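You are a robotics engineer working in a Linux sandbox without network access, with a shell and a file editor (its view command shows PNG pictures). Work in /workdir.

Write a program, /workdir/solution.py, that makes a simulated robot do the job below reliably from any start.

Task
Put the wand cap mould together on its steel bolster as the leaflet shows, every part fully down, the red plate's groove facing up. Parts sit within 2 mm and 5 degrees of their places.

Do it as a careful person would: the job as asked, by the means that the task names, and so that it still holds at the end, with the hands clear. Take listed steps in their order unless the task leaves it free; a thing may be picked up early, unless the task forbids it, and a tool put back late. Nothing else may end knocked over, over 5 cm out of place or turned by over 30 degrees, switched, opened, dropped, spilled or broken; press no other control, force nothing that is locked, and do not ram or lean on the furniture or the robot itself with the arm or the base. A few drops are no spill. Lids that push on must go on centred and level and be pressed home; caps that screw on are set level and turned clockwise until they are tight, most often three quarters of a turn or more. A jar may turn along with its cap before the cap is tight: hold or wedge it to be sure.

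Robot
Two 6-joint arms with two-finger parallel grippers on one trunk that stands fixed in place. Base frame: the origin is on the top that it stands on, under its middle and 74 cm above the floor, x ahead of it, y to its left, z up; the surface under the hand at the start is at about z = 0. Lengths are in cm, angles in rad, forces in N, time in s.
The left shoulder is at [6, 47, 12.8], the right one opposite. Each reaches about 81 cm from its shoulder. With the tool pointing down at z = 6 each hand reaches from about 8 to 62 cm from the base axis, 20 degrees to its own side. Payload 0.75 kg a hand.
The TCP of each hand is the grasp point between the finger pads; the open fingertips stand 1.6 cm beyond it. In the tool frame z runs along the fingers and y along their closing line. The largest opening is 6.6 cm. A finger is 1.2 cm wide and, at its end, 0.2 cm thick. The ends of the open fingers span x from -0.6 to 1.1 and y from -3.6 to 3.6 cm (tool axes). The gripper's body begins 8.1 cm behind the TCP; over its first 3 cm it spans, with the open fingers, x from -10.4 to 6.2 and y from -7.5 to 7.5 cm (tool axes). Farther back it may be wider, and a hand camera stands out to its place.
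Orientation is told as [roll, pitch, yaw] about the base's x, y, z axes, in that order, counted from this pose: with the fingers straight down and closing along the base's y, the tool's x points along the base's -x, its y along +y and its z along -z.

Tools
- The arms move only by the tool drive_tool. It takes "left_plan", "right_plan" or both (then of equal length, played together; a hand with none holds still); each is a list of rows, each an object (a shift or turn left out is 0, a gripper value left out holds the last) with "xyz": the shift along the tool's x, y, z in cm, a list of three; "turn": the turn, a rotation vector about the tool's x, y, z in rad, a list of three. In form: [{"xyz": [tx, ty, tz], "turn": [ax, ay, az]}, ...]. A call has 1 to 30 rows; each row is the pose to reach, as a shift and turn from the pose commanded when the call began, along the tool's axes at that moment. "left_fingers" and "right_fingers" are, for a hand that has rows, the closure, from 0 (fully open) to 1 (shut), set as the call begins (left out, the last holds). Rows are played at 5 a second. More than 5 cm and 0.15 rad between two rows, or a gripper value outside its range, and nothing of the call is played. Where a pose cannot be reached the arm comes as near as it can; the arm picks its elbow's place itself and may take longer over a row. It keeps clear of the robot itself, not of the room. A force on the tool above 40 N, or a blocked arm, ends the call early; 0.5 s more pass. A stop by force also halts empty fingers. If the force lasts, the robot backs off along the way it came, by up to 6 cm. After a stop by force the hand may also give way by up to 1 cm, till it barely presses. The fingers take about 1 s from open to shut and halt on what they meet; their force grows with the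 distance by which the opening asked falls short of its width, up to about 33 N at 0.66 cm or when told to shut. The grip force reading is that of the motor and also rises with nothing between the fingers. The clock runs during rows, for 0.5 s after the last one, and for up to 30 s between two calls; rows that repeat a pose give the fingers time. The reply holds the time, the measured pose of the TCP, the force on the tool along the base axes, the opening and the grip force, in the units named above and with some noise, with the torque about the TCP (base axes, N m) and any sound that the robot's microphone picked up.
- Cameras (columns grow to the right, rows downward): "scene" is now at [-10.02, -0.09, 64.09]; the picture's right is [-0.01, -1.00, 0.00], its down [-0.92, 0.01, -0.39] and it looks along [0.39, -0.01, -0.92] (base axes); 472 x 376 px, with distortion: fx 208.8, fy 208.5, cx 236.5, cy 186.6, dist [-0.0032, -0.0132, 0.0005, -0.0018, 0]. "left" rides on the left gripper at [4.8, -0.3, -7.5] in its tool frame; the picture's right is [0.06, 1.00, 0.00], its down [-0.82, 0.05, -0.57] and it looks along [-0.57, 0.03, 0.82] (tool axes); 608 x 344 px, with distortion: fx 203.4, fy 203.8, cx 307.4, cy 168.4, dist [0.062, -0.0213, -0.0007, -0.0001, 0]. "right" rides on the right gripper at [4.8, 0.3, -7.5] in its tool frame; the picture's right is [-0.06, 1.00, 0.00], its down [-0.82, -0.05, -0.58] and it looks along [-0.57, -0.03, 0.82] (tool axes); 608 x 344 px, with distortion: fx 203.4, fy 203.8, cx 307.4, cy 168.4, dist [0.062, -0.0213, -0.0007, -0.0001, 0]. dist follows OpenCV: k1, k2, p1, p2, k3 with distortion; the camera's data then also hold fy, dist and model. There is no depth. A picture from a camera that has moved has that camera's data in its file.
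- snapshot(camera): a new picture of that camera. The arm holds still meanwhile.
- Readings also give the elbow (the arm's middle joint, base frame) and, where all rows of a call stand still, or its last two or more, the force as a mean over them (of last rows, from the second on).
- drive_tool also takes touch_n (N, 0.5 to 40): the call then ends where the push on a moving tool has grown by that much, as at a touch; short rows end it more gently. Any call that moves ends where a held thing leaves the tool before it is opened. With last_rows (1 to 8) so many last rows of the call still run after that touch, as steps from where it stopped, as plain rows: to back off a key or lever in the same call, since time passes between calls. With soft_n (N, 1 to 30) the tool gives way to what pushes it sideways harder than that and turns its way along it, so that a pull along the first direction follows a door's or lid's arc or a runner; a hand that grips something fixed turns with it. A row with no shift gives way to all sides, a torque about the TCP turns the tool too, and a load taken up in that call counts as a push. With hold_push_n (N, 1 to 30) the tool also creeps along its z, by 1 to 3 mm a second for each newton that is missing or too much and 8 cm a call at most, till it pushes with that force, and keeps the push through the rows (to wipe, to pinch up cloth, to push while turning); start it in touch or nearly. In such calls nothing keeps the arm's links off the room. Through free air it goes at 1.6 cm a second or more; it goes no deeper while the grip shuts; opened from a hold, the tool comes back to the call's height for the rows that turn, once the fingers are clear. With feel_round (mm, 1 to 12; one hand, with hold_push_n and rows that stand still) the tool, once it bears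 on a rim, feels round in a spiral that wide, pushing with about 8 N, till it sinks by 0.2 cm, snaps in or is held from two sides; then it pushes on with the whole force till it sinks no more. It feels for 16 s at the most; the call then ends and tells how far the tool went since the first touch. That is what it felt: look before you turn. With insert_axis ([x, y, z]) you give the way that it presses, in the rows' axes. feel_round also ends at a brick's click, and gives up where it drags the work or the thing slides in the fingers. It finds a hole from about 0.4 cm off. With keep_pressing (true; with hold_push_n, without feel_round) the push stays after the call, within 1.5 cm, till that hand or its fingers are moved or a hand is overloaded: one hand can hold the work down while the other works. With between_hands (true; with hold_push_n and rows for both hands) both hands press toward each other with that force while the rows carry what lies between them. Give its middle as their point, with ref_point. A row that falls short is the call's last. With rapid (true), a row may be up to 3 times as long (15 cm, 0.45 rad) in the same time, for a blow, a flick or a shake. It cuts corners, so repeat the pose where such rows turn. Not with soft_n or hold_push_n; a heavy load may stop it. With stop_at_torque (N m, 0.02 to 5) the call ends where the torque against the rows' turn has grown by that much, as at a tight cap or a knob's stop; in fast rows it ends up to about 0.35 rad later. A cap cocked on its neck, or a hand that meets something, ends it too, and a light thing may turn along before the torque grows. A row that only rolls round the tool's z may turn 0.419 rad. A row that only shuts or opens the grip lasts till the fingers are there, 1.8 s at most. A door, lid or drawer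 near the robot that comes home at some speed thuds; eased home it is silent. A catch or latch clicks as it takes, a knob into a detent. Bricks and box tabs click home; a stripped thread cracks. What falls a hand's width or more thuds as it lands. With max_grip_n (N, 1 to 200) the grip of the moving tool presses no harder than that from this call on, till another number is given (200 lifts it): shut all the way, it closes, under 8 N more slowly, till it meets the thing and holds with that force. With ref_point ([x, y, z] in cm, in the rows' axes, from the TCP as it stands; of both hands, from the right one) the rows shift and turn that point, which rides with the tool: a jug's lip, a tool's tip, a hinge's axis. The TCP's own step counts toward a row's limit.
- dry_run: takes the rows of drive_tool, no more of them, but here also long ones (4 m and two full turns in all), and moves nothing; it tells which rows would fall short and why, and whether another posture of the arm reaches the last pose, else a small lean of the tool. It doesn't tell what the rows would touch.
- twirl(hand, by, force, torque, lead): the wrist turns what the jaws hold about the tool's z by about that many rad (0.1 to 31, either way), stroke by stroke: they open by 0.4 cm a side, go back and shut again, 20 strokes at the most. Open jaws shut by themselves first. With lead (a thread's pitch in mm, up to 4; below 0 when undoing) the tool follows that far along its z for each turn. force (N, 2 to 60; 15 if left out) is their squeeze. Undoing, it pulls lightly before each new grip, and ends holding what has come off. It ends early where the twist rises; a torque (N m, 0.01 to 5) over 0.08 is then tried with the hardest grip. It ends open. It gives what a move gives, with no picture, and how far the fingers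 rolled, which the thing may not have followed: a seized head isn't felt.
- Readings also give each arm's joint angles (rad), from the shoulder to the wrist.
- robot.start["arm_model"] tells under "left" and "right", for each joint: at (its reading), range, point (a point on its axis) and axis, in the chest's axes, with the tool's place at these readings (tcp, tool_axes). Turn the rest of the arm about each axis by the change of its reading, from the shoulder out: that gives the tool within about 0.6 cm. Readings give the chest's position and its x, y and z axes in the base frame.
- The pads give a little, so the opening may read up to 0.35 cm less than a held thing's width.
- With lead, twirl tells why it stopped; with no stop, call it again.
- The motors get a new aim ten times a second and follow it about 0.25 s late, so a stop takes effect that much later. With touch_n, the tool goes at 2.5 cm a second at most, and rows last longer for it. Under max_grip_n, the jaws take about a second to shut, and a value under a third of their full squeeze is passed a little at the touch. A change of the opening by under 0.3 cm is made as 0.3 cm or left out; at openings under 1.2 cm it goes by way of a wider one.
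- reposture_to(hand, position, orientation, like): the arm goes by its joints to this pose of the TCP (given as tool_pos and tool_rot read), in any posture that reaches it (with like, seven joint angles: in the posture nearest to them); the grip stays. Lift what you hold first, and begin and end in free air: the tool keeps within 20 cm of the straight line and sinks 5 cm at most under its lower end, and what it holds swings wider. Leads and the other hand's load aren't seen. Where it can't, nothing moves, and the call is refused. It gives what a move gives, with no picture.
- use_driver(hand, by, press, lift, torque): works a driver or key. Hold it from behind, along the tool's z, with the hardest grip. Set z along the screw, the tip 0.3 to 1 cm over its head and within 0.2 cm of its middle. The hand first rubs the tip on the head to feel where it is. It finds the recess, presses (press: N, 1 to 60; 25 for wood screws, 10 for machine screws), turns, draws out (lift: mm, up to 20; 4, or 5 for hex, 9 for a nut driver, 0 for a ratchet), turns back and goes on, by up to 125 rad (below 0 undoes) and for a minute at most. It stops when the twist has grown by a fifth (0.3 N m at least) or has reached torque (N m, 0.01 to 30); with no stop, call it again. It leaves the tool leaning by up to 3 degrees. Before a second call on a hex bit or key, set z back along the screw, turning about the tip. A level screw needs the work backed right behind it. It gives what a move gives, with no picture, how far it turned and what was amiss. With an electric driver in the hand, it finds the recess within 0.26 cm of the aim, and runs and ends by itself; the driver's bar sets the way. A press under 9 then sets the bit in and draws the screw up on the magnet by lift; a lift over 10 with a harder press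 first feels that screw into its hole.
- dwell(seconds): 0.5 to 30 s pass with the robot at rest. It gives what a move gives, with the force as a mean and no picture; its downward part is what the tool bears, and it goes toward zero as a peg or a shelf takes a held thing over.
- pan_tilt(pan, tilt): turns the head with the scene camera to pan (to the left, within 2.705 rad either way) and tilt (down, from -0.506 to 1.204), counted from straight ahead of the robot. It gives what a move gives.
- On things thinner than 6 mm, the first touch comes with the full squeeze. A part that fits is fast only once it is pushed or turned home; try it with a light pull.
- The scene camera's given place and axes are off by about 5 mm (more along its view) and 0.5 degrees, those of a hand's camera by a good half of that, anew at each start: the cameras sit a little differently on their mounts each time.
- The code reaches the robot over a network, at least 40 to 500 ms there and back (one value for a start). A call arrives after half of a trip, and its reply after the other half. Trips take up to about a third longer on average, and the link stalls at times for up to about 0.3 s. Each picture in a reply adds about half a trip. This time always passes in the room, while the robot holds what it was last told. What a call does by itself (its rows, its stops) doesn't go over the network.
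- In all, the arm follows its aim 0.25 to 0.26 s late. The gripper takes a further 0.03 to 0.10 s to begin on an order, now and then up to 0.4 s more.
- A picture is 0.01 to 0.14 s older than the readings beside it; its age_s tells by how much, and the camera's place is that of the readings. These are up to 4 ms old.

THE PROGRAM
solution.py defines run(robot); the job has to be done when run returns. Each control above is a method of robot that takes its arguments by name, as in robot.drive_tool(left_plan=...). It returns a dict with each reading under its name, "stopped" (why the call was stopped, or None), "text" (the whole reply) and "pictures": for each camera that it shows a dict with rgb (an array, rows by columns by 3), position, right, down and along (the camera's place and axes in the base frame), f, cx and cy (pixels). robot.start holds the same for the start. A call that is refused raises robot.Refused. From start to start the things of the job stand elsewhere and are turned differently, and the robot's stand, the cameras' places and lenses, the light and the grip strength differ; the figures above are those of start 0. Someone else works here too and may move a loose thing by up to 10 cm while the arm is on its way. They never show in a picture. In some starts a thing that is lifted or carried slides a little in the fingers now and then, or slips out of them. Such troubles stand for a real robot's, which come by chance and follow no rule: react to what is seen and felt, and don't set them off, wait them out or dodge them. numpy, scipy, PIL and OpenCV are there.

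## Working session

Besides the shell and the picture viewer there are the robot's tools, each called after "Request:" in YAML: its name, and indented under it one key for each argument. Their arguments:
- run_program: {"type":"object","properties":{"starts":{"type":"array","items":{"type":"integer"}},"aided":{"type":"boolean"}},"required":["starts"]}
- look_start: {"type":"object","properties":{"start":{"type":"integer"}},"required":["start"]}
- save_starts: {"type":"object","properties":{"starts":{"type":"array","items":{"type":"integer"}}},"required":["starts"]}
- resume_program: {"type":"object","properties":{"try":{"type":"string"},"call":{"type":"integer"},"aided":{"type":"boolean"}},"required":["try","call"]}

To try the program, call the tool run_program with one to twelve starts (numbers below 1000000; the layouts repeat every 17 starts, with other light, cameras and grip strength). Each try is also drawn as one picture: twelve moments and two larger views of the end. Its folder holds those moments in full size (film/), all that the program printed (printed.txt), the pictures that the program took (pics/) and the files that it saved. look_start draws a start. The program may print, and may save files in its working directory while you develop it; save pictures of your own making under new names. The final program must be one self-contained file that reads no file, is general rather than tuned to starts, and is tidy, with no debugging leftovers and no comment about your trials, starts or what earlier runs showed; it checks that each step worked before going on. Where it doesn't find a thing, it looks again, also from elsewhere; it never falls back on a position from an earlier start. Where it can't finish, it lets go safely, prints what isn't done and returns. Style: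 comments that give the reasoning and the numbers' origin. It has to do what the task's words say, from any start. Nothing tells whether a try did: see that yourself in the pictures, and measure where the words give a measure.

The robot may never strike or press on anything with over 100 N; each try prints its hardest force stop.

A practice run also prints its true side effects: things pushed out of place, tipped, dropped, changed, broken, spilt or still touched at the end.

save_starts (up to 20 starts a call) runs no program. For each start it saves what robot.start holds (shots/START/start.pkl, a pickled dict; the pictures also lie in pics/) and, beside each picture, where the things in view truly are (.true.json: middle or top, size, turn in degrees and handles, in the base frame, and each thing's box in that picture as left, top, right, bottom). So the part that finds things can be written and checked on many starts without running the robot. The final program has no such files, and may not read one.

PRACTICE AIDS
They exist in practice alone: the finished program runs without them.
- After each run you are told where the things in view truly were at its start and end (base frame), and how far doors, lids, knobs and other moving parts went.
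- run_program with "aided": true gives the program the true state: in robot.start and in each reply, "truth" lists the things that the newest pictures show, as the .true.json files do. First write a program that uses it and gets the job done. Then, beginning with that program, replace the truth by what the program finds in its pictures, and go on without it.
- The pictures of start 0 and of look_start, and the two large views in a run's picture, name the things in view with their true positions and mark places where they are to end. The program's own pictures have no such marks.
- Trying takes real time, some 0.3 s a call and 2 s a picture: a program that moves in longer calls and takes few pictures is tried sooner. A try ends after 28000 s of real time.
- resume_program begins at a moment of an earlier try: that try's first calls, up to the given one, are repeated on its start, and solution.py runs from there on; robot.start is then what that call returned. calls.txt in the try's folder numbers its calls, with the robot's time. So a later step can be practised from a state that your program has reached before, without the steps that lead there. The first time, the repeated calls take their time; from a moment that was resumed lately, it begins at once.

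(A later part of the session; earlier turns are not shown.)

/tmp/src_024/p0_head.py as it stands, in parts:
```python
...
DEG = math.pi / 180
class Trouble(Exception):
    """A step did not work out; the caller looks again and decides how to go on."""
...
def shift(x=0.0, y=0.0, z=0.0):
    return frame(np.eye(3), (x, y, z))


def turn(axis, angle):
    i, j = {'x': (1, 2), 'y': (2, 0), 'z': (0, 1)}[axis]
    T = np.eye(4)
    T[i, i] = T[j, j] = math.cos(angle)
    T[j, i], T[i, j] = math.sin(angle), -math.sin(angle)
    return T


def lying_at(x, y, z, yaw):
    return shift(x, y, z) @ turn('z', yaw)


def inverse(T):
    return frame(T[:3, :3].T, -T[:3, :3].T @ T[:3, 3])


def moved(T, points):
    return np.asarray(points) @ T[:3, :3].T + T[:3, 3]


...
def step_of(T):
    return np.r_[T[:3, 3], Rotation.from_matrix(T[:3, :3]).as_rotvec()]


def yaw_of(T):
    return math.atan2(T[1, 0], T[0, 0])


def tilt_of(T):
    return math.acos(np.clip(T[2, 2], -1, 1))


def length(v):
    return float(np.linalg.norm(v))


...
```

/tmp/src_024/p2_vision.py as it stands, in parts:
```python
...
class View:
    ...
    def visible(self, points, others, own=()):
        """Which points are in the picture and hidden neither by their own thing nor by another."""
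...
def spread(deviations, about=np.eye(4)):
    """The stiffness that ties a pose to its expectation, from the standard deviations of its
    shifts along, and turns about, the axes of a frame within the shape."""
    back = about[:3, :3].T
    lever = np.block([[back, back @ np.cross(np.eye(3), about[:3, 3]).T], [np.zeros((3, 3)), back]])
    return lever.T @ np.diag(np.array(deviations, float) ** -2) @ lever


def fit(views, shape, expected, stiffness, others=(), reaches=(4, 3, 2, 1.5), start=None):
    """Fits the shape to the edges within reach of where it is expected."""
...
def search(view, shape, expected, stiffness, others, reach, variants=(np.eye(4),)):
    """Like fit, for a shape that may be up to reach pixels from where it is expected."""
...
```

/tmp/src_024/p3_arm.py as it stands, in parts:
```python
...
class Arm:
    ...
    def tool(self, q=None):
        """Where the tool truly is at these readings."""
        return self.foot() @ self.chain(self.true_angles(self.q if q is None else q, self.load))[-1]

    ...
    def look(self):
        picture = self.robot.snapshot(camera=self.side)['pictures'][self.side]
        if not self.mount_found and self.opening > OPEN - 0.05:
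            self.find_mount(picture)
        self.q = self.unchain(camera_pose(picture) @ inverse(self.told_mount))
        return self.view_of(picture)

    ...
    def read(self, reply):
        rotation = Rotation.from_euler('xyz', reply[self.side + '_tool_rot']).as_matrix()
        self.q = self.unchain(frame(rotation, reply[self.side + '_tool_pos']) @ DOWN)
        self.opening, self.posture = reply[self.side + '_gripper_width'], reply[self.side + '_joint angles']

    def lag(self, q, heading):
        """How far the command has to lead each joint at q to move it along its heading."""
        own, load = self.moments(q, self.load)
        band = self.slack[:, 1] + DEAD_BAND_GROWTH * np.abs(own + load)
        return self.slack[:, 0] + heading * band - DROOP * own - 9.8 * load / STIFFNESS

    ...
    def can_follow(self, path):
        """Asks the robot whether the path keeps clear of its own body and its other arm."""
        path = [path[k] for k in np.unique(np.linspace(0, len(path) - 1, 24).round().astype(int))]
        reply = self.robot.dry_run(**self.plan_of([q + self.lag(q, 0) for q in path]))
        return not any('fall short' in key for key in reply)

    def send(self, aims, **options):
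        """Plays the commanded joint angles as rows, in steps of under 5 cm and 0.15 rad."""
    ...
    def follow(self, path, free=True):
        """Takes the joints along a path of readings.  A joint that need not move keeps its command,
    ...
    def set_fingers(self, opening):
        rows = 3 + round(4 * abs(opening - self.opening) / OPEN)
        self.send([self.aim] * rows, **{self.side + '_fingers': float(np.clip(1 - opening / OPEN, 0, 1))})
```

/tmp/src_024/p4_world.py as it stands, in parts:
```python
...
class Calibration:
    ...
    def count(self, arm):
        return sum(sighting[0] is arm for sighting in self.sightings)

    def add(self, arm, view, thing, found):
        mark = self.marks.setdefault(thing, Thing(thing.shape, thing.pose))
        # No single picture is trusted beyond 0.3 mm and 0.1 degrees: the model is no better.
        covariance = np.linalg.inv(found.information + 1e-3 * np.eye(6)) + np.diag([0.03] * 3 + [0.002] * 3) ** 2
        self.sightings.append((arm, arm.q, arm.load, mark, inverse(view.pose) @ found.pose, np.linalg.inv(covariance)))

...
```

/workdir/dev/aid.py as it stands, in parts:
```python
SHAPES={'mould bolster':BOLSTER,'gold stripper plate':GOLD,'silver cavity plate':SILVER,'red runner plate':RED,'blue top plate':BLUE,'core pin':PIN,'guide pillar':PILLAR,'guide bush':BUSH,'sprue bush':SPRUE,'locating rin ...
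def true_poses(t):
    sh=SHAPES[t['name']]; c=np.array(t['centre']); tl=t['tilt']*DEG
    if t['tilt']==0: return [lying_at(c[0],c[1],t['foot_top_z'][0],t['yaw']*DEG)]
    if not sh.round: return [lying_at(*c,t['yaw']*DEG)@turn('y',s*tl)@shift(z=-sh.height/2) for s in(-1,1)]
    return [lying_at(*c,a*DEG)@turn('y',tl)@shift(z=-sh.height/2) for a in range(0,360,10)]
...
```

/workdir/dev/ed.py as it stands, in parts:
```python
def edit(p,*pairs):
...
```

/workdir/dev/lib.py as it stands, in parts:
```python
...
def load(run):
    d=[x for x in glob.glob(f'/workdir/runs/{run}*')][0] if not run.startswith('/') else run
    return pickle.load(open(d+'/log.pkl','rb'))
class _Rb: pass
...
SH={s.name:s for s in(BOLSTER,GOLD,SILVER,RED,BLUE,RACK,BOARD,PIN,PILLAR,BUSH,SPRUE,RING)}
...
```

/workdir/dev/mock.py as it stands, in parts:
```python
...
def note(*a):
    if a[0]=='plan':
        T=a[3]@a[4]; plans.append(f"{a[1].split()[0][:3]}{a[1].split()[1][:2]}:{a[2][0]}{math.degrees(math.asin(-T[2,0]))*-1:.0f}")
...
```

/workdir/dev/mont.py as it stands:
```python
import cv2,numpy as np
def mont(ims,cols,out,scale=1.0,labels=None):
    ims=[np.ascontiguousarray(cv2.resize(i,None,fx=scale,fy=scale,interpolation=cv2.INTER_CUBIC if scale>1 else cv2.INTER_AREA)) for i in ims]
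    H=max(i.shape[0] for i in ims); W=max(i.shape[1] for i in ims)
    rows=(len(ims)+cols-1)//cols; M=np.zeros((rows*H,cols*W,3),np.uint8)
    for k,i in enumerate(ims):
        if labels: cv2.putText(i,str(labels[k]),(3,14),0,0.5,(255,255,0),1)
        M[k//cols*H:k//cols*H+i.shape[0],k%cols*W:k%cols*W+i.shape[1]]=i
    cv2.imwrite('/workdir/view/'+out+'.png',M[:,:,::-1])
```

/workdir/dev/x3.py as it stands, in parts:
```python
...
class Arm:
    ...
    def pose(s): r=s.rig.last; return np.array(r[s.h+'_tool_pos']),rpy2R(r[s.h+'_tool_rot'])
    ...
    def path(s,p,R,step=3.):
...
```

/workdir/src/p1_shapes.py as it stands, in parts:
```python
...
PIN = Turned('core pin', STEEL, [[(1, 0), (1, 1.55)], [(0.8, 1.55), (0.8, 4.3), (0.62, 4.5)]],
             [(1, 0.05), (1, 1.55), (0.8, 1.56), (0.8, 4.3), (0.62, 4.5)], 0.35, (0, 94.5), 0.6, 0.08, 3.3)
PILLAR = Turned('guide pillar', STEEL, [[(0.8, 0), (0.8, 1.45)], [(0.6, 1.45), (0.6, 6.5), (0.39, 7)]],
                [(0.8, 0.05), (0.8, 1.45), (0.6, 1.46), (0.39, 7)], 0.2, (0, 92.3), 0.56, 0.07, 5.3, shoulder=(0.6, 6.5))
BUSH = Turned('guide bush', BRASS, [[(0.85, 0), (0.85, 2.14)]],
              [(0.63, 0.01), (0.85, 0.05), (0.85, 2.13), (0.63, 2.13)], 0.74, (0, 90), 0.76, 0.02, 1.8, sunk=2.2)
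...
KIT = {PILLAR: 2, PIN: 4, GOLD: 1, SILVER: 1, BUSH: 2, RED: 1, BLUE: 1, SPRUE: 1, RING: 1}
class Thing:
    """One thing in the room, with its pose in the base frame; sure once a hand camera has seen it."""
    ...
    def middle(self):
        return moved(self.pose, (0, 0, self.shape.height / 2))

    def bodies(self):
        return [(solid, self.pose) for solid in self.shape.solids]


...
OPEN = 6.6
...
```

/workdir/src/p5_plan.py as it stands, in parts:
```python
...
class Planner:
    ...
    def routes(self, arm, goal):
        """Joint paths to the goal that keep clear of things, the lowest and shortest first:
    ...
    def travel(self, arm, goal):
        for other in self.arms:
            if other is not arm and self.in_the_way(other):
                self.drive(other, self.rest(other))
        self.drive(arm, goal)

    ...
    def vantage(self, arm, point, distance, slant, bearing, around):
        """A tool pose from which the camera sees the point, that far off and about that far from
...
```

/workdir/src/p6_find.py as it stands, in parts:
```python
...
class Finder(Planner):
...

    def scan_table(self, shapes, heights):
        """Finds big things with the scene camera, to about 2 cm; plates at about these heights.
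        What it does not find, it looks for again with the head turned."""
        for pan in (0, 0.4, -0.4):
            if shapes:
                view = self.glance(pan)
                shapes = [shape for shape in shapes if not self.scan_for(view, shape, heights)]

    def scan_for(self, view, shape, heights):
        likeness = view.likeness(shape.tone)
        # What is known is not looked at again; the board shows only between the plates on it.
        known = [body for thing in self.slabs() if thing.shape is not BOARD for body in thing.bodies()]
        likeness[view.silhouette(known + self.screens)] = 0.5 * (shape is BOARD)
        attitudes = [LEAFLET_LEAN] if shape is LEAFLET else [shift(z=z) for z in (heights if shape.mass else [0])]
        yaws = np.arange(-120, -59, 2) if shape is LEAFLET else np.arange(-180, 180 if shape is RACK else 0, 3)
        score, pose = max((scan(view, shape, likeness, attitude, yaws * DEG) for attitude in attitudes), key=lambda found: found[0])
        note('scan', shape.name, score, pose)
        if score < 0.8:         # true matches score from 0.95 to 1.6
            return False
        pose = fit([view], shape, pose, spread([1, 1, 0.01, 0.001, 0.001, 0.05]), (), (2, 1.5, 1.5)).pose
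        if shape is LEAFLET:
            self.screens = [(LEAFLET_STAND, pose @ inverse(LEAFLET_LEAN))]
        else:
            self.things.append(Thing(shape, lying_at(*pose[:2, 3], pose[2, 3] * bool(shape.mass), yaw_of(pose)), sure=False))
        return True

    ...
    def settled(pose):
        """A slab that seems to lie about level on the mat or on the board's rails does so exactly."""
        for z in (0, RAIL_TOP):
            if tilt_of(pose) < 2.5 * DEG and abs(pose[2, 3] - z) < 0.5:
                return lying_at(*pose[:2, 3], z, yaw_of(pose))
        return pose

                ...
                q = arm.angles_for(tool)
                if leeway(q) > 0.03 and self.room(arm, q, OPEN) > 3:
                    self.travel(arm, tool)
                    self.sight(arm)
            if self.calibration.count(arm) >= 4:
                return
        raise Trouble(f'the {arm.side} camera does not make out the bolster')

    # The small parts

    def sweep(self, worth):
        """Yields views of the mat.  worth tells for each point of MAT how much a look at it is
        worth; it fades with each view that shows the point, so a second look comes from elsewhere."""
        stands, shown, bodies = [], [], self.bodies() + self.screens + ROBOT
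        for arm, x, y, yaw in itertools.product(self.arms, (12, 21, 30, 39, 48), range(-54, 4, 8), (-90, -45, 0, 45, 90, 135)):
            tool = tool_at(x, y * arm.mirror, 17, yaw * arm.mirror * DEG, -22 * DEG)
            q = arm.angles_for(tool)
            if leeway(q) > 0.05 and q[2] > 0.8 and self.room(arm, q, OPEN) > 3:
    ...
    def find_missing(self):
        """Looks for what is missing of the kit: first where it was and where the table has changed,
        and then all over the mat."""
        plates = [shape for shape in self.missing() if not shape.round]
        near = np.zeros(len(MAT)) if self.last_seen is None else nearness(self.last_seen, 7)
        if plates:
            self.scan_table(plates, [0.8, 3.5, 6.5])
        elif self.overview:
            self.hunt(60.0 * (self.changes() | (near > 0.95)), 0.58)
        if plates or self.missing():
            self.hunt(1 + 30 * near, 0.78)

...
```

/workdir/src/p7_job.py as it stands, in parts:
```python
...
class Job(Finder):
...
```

```bash
cd /workdir && cat > /tmp/f.py <<'EOF'
exec(open('/workdir/dev/lib.py').read())
exec(open('/workdir/dev/aid.py').read().split('def aided_survey')[0])
for run in sorted(os.listdir('/workdir/runs')):
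    if run[:3]<'016' or not os.path.exists(f'/workdir/runs/{run}/log.pkl'): continue
    log,notes=load(run); first=min([n[0] for n in notes if n[1]=='plan']+[10**9]); seen=set()
    for n in notes:
        if n[1]=='scan' and n[0]>first:
            T=[t for i in range(n[0]-2,min(n[0]+12,len(log))) for t in log[i][2].get('truth') or () if t['name'] in SHAPES and SHAPES[t['name']].name==n[2]]
            key=(n[2],tuple(T[0]['centre']) if T else None)
            if key in seen: continue
            seen.add(key); print(run,n[0],n[2],'%.2f'%n[3],n[4][:3,3],'yaw %.0f'%(yaw_of(n[4])/DEG),(T[0]['centre'],T[0].get('tilt'),T[0].get('turn',T[0].get('yaw'))) if T else None,flush=True)
EOF
OMP_NUM_THREADS=1 python /tmp/f.py; sed -n '1,30p' dev/aid.py
```

```text
017_start39 1040 gold plate 0.36 [41.  38.5  2.4] yaw -96 ([29.7, 1.8, 2.9], 0, 99.0)
017_start44 592 blue plate 0.74 [34.   4.   6.5] yaw -90 ([32.3, 3.7, 8.2], 23, 91.0)
018_start34 623 blue plate 1.59 [34.  27.5  0.8] yaw -9 ([34.8, 27.6, 2.3], 0, -8.0)
018_start35 464 silver plate 1.48 [32.5 19.   3.5] yaw -180 ([34.1, 19.1, 2.7], 0, -1.0)
019_start36 388 silver plate 1.38 [30.5 18.5  3.5] yaw -3 ([31.9, 19.2, 2.7], 0, -5.0)
019_start37 730 red plate 1.48 [35.  45.   0.8] yaw -3 ([34.2, 44.6, 2.1], 0, -3.0)
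021_start54 700 silver plate 1.21 [17.   3.   3.4] yaw -66 ([17.6, 3.2, 4.5], 23, 104.0)
021_start55 385 silver plate 1.51 [ 11.5 -15.5   3.5] yaw -99 ([13.3, -16.4, 1.1], 0, -100.0)
021_start57 633 blue plate 1.55 [37.  25.   0.8] yaw -153 ([37.2, 24.0, 2.3], 0, 26.0)
021_start58 445 silver plate 1.32 [31.5 12.5  6.5] yaw -180 ([34.8, 14.0, 2.7], 0, 0.0)
022_start65 720 blue plate 1.50 [32.5 27.   3.5] yaw -180 ([33.6, 27.8, 2.3], 0, 0.0)
023_start69 241 silver plate 1.37 [33.  19.   3.5] yaw -180 ([34.0, 19.2, 2.7], 0, -1.0)
023_start69 241 blue plate 1.54 [33.5 27.5  3.5] yaw -180 ([34.2, 27.7, 2.3], 0, -1.0)
023_start75 900 silver plate 1.38 [32.  12.5  6.5] yaw -180 ([34.8, 13.9, 2.7], 0, 0.0)
024_start78 647 red plate 0.93 [43.5 19.   0.8] yaw -117 ([40.5, 16.7, 3.6], 22, 54.0)
SHAPES={'mould bolster':BOLSTER,'gold stripper plate':GOLD,'silver cavity plate':SILVER,'red runner plate':RED,'blue top plate':BLUE,'core pin':PIN,'guide pillar':PILLAR,'guide bush':BUSH,'sprue bush':SPRUE,'locating ring':RING,'plate board':BOARD,'core rack':RACK}
def true_poses(t):
    sh=SHAPES[t['name']]; c=np.array(t['centre']); tl=t['tilt']*DEG
    if t['tilt']==0: return [lying_at(c[0],c[1],t['foot_top_z'][0],t['yaw']*DEG)]
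    if not sh.round: return [lying_at(*c,t['yaw']*DEG)@turn('y',s*tl)@shift(z=-sh.height/2) for s in(-1,1)]
    return [lying_at(*c,a*DEG)@turn('y',tl)@shift(z=-sh.height/2) for a in range(0,360,10)]
def aided_survey(self):
    for arm in self.arms: arm.anchor(); self.drive(arm,self.rest(arm))
    r=self.robot.snapshot(camera='scene'); note('scene'); seen={}
    def merge(tr):
        for t in tr or (): seen.setdefault((t['name'],tuple(t['centre'])),dict(t))
    merge(r['truth']); merge(self.robot.start['truth'])
    def build():
        for k,t in seen.items():
            if t['name'] in SHAPES and 'thing' not in t:
                t['thing']=Thing(SHAPES[t['name']],true_poses(t)[0]); self.things.append(t['thing'])
    self.screens=[(block((-21,21),(-1,1),(0,26)),lying_at(42,2,0,-88*DEG))][:0]
    build(); self.bolster=[t for t in self.things if t.shape is BOLSTER][0]; B0=self.bolster.pose
    lf=[t for t in seen.values() if t['name']=='mould leaflet'] or [{'centre':[48,0],'yaw':-90}]
    self.screens=[(Solid([(x,y,z) for x in(-21,21) for y,z in((-9.6,0),(9.6,0),(9.6,26.5),(2,26.5))]),lying_at(*lf[0]['centre'][:2],0,lf[0]['yaw']*DEG))]
    for arm in self.arms[::-1]: self.calibrate(arm)
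    note('sweep')
    for v in self.sweep(np.ones(len(MAT)),0.0,8): pass
    for k,a,r in _rec.log: merge(r.get('truth'))
    build(); D=self.bolster.pose@inverse(B0); note('gauge',D)
    for k,t in seen.items():
        if t['name']=='mould leaflet': self.screens=[(Solid([(x,y,z) for x in(-21,21) for y,z in((-9.6,0),(9.6,0),(9.6,26.5),(2,26.5))]),lying_at(*t['centre'][:2],0,t['yaw']*DEG))]
        if 'thing' in t and t['thing'] not in self.calibration.marks: t['thing'].pose=D@t['thing'].pose
    for k,t in seen.items():
        if 'thing' in t and t['tilt']:
```

```bash
cd /workdir && cat > /tmp/e4.py <<'EOF'
exec(open('/workdir/dev/ed.py').read())
edit('/workdir/src/p6_find.py',
('''    # The small parts
''','''    def examine(self, plate):
        """Measures a plate that went missing, from three sides."""
        arm, views = self.arms[int(plate.pose[1, 3] > 0)], []
        for bearing in plate.pose[:2, 1], -plate.pose[:2, 1], plate.pose[:2, 0]:
            around = moved(plate.pose, plate.shape.outer)
            self.travel(arm, self.vantage(arm, plate.middle() * (1, 1, 0) + (0, 0, 4), 23, 25 * DEG, bearing, around))
            views.append(arm.look())
        found = self.propped(plate, views)
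        note('fit', 'examine', plate.shape.name, found.pose, found.support, step_of(inverse(plate.pose) @ found.pose), found.count)
        if found.support > 0.55 and found.count > 150:
            plate.pose, plate.sure = self.settled(found.pose), True

    def propped(self, plate, views):
        """A plate that was dropped may lean both ways, which a single picture does not tell.  So each
        view makes guesses at all tilts, and the one wins that most edges of all views agree with."""
        shape, others, stiffness, fits = plate.shape, self.bodies(plate), spread([3, 3, 3, 0.3, 0.3, 0.2]), []
        places = [lying_at(*plate.pose[:2, 3], z, yaw_of(plate.pose) + yaw * DEG) for z in (1, 3.5, 6.5) for yaw in (-8, 0, 8)]
        for view, lean, roll in itertools.product(views, (-28, -14, 0, 14, 28), (-18, 0, 18)):
            starts = [place @ turn('y', lean * DEG) @ turn('x', roll * DEG) for place in places]
            guess = search(view, shape, starts[4], stiffness, others, 45, inverse(starts[4]) @ starts).pose
            fits.append(fit(views, shape, guess, stiffness, others, (12, 8, 5, 3, 2, 2)))
        return max(fits, key=lambda f: f.support * f.count)

    # The small parts
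'''),
('''            self.scan_table(plates, [0.8, 3.5, 6.5])
''','''            self.scan_table(plates, [0.8, 3.5, 6.5], 0.55)      # a leaning plate scores less
            for thing in [thing for thing in self.things if thing.shape in plates]:
                self.examine(thing)
'''),
('''    def scan_table(self, shapes, heights):''','''    def scan_table(self, shapes, heights, least_score=0.8):'''),
('''        What it does not find, it looks for again with the head turned."""''','''        True matches score from 0.95 to 1.6.  What it does not find, it looks for again with the head turned."""'''),
('if not self.scan_for(view, shape, heights)]','if not self.scan_for(view, shape, heights, least_score)]'),
('def scan_for(self, view, shape, heights):','def scan_for(self, view, shape, heights, least_score):'),
('''        if score < 0.8:         # true matches score from 0.95 to 1.6
''','''        if score < least_score:
'''))
EOF
python /tmp/e4.py; cat > dev/an78.py <<'EOF'
exec(open('/workdir/dev/an62.py').read().split("if __name__")[0])
rng=np.random.default_rng(0); ims=[];lab=[]
for run,i0,i1,name in [('024_start78',647,830,'red plate'),('021_start54',700,760,'silver plate'),('017_start44',592,660,'blue plate'),('021_start55',385,420,'silver plate'),('021_start58',445,470,'silver plate'),('018_start34',623,650,'blue plate')]:
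    log,notes=load(run); V=views(log,notes); sh=SH[name]; last={}
    for k in range(i0+12):
        for t in log[k][2].get('truth') or ():
            if t['name'] in SHAPES and not SHAPES[t['name']].round: last[SHAPES[t['name']].name]=t
    rb=_Rb(); rb.start=log[0][2]; F=Finder(rb); t=last[name]
    cal=[n for n in notes if n[1]=='fit' and n[2]=='cal' and n[3]=='bolster' and n[5]>0.75 and n[0]<130][-1]; D=np.r_[cal[4][:2,3]-last['bolster']['centre'][:2],0]
    sc=[n for n in notes if n[1]=='scan' and n[0]==i0 and n[2]==name][0]
    plate=Thing(sh,sc[4]); F.things=[Thing(SH[nm],shift(*D)@true_poses(u)[0]) for nm,u in last.items() if nm!=name]+[plate]
    c=np.array(t['centre'])+D
    good=[i for i in V if i0<i<i1 and 17<length(V[i].pose[:3,3]-c)<30 and V[i].opening>6 and V[i].visible(moved(shift(*c)@turn('z',t['yaw']*DEG),sh.face*(1,1,0)),[]).mean()>0.6 and any(u['centre']==t['centre'] for u in V[i].truth or ())]
    print(run,t['centre'],t['tilt'],t['yaw'],good)
    for rep in range(3 if len(good)>3 else 1):
        if len(good)<2: break
        ids=rng.choice(good,min(3,len(good)),replace=False); t0=time.time(); f=F.propped(plate,[V[i] for i in ids])
        print('   ',ids,(Thing(sh,f.pose).middle()-D).round(2),'tilt %.1f yaw %.1f support %.2f count %d  %.1fs'%(tilt_of(f.pose)/DEG,yaw_of(f.pose)/DEG,f.support,f.count,time.time()-t0),flush=True)
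EOF
OMP_NUM_THREADS=1 python dev/an78.py
```

```text
024_start78 [40.5, 16.7, 3.6] 22 54.0 [651, 657, 671, 674, 710, 716, 719, 722, 725, 728, 731, 745, 748, 751, 757, 789, 803, 806, 809]
    [745 728 757] [40.47 16.56  3.06] tilt 18.2 yaw -126.0 support 0.74 count 473  3.3s
    [809 657 651] [40.4  16.56  3.36] tilt 17.0 yaw -125.5 support 0.62 count 494  3.4s
    [745 728 803] [40.37 16.7   3.39] tilt 19.1 yaw -126.4 support 0.78 count 520  3.6s
021_start54 [17.6, 3.2, 4.5] 23 104.0 []
017_start44 [32.3, 3.7, 8.2] 23 91.0 [600]
021_start55 [13.3, -16.4, 1.1] 0 -100.0 [389, 392]
    [389 392] [ 13.51 -16.42   1.14] tilt 1.5 yaw -99.1 support 0.90 count 429  2.0s
021_start58 [34.8, 14.0, 2.7] 0 0.0 [449, 452, 458, 465]
    [465 458 452] [34.08 14.05  2.59] tilt 0.4 yaw -178.9 support 0.74 count 560  3.8s
    [452 449 465] [34.05 14.01  2.71] tilt 0.3 yaw -179.0 support 0.84 count 598  3.9s
    [458 449 465] [34.11 14.02  2.57] tilt 1.1 yaw -178.8 support 0.73 count 600  3.7s
018_start34 [34.8, 27.6, 2.3] 0 -8.0 [626]
```

```bash
cd /workdir && cat dev/build.py dev/rec.py dev/exp_push.py; sed -n '1,200p' dev/mock.py | head -120
```

```text
import sys,glob,re
mode=sys.argv[1]
parts=[open(f).read() for f in sorted(glob.glob('/workdir/src/p*.py'))]
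s=''.join(parts)
if mode=='final':
    s=re.sub(r'^ *note\(.*\)\n','',s,flags=re.M)
else:
    for f in sys.argv[2:]: s+='\n\n'+open('/workdir/dev/'+f+'.py').read()
    s+=open('/workdir/dev/rec.py').read()
open('/workdir/solution.py','w').write(s.rstrip()+'\n'); compile(s,'solution.py','exec'); print(s.count('\n'),'lines')


# ---- development harness (not part of the final program) ----
import pickle as _pk, time as _tm, traceback as _tb
class _Rec:
    def __init__(s, r):
        s._r = r; s.start = r.start; s.Refused = r.Refused; s.log = [('start', None, r.start)]
    def __getattr__(s, k):
        f = getattr(s._r, k)
        def g(**a):
            try:
                out = f(**a)
            except s.Refused as e:
                s.log.append((k, a, {'refused': str(e)})); raise
            s.log.append((k, a, out)); return out
        return g
_notes = []
_rec = None
def note(*a):
    _notes.append((len(_rec.log) - 1 if _rec else -1,) + a)
_run = run
def run(robot):
    global _rec
    _rec = _Rec(robot); t = _tm.time()
    try:
        _run(_rec)
    except Exception:
        print(_tb.format_exc()[-900:])
    finally:
        _pk.dump((_rec.log, _notes), open('log.pkl', 'wb')); print('real %.0f s, cpu %.0f s' % (_tm.time() - t, _tm.process_time()))
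_centre = Job.centre
def _more(self):
    _centre(self)
    rng = np.random.default_rng(int(abs(self.bolster.pose[0, 3]) * 1000))
    for k in range(3):
        a = rng.uniform(0, 6.28)
        note('upset', a)
        self.push(self.seats[-1].thing, 0.45 * np.array([math.cos(a), math.sin(a)]))
        self.seats[-1].thing.pose = self.place_of(self.seats[-1])
        _centre(self)
Job.centre = _more
# kinematic mock without pictures: checks the logic and the planner on all layouts
exec(open('/workdir/dev/lib.py').read())
import json,traceback
exec(open('/workdir/dev/aid.py').read().split('def aided_survey')[0])
class Mock:
    class Refused(Exception): pass
    def __init__(s,k):
        s.start=pickle.load(open(f'/workdir/shots/{k}/start.pkl','rb')); s.state=dict(s.start); s.state['stopped']=None; s.t=0; s.n=0; s.pics=0; s.cmd={}; s.truth={}
        for f in glob.glob(f'/workdir/shots/{k}/pics/*.true.json'):
            for t in json.load(open(f))['things']: s.truth[(t['name'],tuple(t['centre']))]=t
    def dry_run(s,**a): return {}
    def pan_tilt(s,**a): return dict(s.state)
    def reposture_to(s,hand,**a): s.cmd.pop(hand,None); return dict(s.state)
    def drive_tool(s,**a):
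        h='left' if 'left_plan' in a else 'right'; arm=s.arms[h]; rows=a[h+'_plan']; assert 1<=len(rows)<=30
        T0=s.cmd.setdefault(h,arm.chain(arm.aim)[-1]); last=T0
        for r in rows:
            T=T0@motion(np.r_[r['xyz'],r['turn']]); d=step_of(inverse(last)@T); assert length(d[:3])<5 and length(d[3:])<0.15,d; last=T
        s.cmd[h]=T; aim=arm.unchain(T); q=aim.copy()
        for _ in range(4): q=aim-arm.lag(q,arm.heading)
        R=arm.chain(q)[-1]; s.state[h+'_tool_pos']=R[:3,3]; s.state[h+'_tool_rot']=Rotation.from_matrix((R@DOWN)[:3,:3]).as_euler('xyz')
        if h+'_fingers' in a:
            w=(1-a[h+'_fingers'])*OPEN
            s.state[h+'_gripper_width']=w if w>0 else s.width-0.11
        s.t+=0.2*len(rows)+0.9; s.n+=1
        return dict(s.state)
shows_groove=lambda v,p:True
class MJob(Job):
    def sight(s,arm): s.robot.pics+=1
    def relocate(s,arm,thing): s.robot.width=thing.shape.width; return arm.look()
    def see_grip(s,arm,view): return arm.grip
    def see_mould(s,view,carried=()):
        stack,others=s.landmarks(view,list(carried)); s.robot.counts.append(len(view.edges(stack,s.bolster.pose,others)))
        return s.bolster.pose
    def see_seat(s,views,seat,thing):
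        n=len(views[-1].edges(seat.shape,s.place_of(seat),[(a,shift(z=-0.2)@b) for a,b in s.bodies(thing)])); s.robot.counts.append(f'[{n}]'); return np.eye(4)
    def offsets(s,views,seats):
        s.k=getattr(s,'k',0)+1; return np.array([[np.cos(s.k*0.8),np.sin(s.k*0.8)]]*2)*0.2*(s.k<5)
    def find_missing(s): raise Trouble('mock: missing '+str([x.name for x in s.missing()]))
    def glance(s,pan=0):
        s.park(); p=s.robot.start['pictures']['scene']; return View(p,camera_pose(p))
    def survey(s):
        for arm in s.arms: arm.anchor()
        s.park()
        p=s.robot.start['pictures']['scene']; s.overview=View(p,camera_pose(p))
        for t in s.robot.truth.values():
            if t['name'] in SHAPES: P=true_poses(t); s.things.append(Thing(SHAPES[t['name']],P[np.random.randint(len(P))]))
            if t['name']=='mould leaflet': s.screens=[(Solid([(x,y,z) for x in(-21,21) for y,z in((-9.6,0),(9.6,0),(9.6,26.5),(2,26.5))]),lying_at(*t['centre'][:2],0,t['yaw']*DEG))]
        for sh in s.missing():      # things that the first pictures do not show
            for _ in range(KIT[sh]-sum(t.shape is sh for t in s.things)):
                t=Thing(sh,shift(25,0)); x,y=s.free_spots(t)[0]; t.pose=shift(x,y); s.things.append(t)
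        s.bolster=[t for t in s.things if t.shape is BOLSTER][0]
        for arm in s.arms[::-1]:
            try: s.calibrate(arm)
            except Trouble: pass
def _look(s):
    s.robot.pics+=1; return s.preview(s.q)
Arm.look=_look
def _fm(s,p): s.mount_found=True
Arm.find_mount=_fm
plans=[]
def note(*a):
    if a[0]=='plan':
        T=a[3]@a[4]; plans.append(f"{a[1].split()[0][:3]}{a[1].split()[1][:2]}:{a[2][0]}{math.degrees(math.asin(-T[2,0]))*-1:.0f}")
if __name__=='__main__':
  for k in map(int,sys.argv[1:]):
    np.random.seed(k); t0=time.process_time(); r=Mock(k); r.counts=[]; j=MJob(r); r.arms={a.side:a for a in j.arms}; plans.clear()
    try: j.run(); res='ok'
    except Exception: res=traceback.format_exc()[-700:]
    print(k,res,'t=%.0f calls=%d pics=%d cpu=%.0f'%(r.t,r.n,r.pics,time.process_time()-t0),' '.join(plans),'\n   ',*r.counts,flush=True)
```

```bash
cd /workdir && cat > dev/exp_drop.py <<'EOF'
_drive = Planner.drive
_dropped, _rng = [], []
_P = {PIN: 0.2, PILLAR: 0.3, BUSH: 0.3}
def _dropping(self, arm, goal):
    if not _rng:
        _rng.append(np.random.default_rng(int(self.robot.start['pictures']['scene']['rgb'].astype(int).sum()) % 99991))
    thing, rng = arm.held, _rng[0]
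    if thing and length((arm.tool() - goal)[:3, 3]) > 8 and _dropped.count(thing.shape) < KIT[thing.shape] and not getattr(thing, 'tested', False):
        thing.tested = True
        if rng.random() < _P.get(thing.shape, 0.55):
            _dropped.append(thing.shape)
            for path in itertools.islice(self.routes(arm, goal), 3):
                if arm.can_follow(path):
                    k = max(1, int(len(path) * rng.uniform(0.2, 0.85)))
                    arm.follow(path[:k])
                    arm.send([q + arm.lag(q, arm.heading) for q in path[k - 1:k + 4]],
                             **{arm.side + '_fingers': float(np.clip(1 - (thing.shape.width + 0.6) / OPEN, 0, 1))})
                    note('dropped', thing.shape.name, arm.tool() @ arm.grip)
                    arm.set_fingers(0)
                    raise Trouble('DROPPED ON PURPOSE')
    return _drive(self, arm, goal)
Planner.drive = _dropping
_mount = Job.mount
def _go_on(self, seat):
    if not _mount(self, seat):
        print('FAILED', seat.shape.name)
        note('failed', seat.shape.name)
        return seat.shape.round
    return True
Job.mount = _go_on
EOF
python dev/build.py dev exp_drop && cp -r src /tmp/src_025
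```

```text
2158 lines
```

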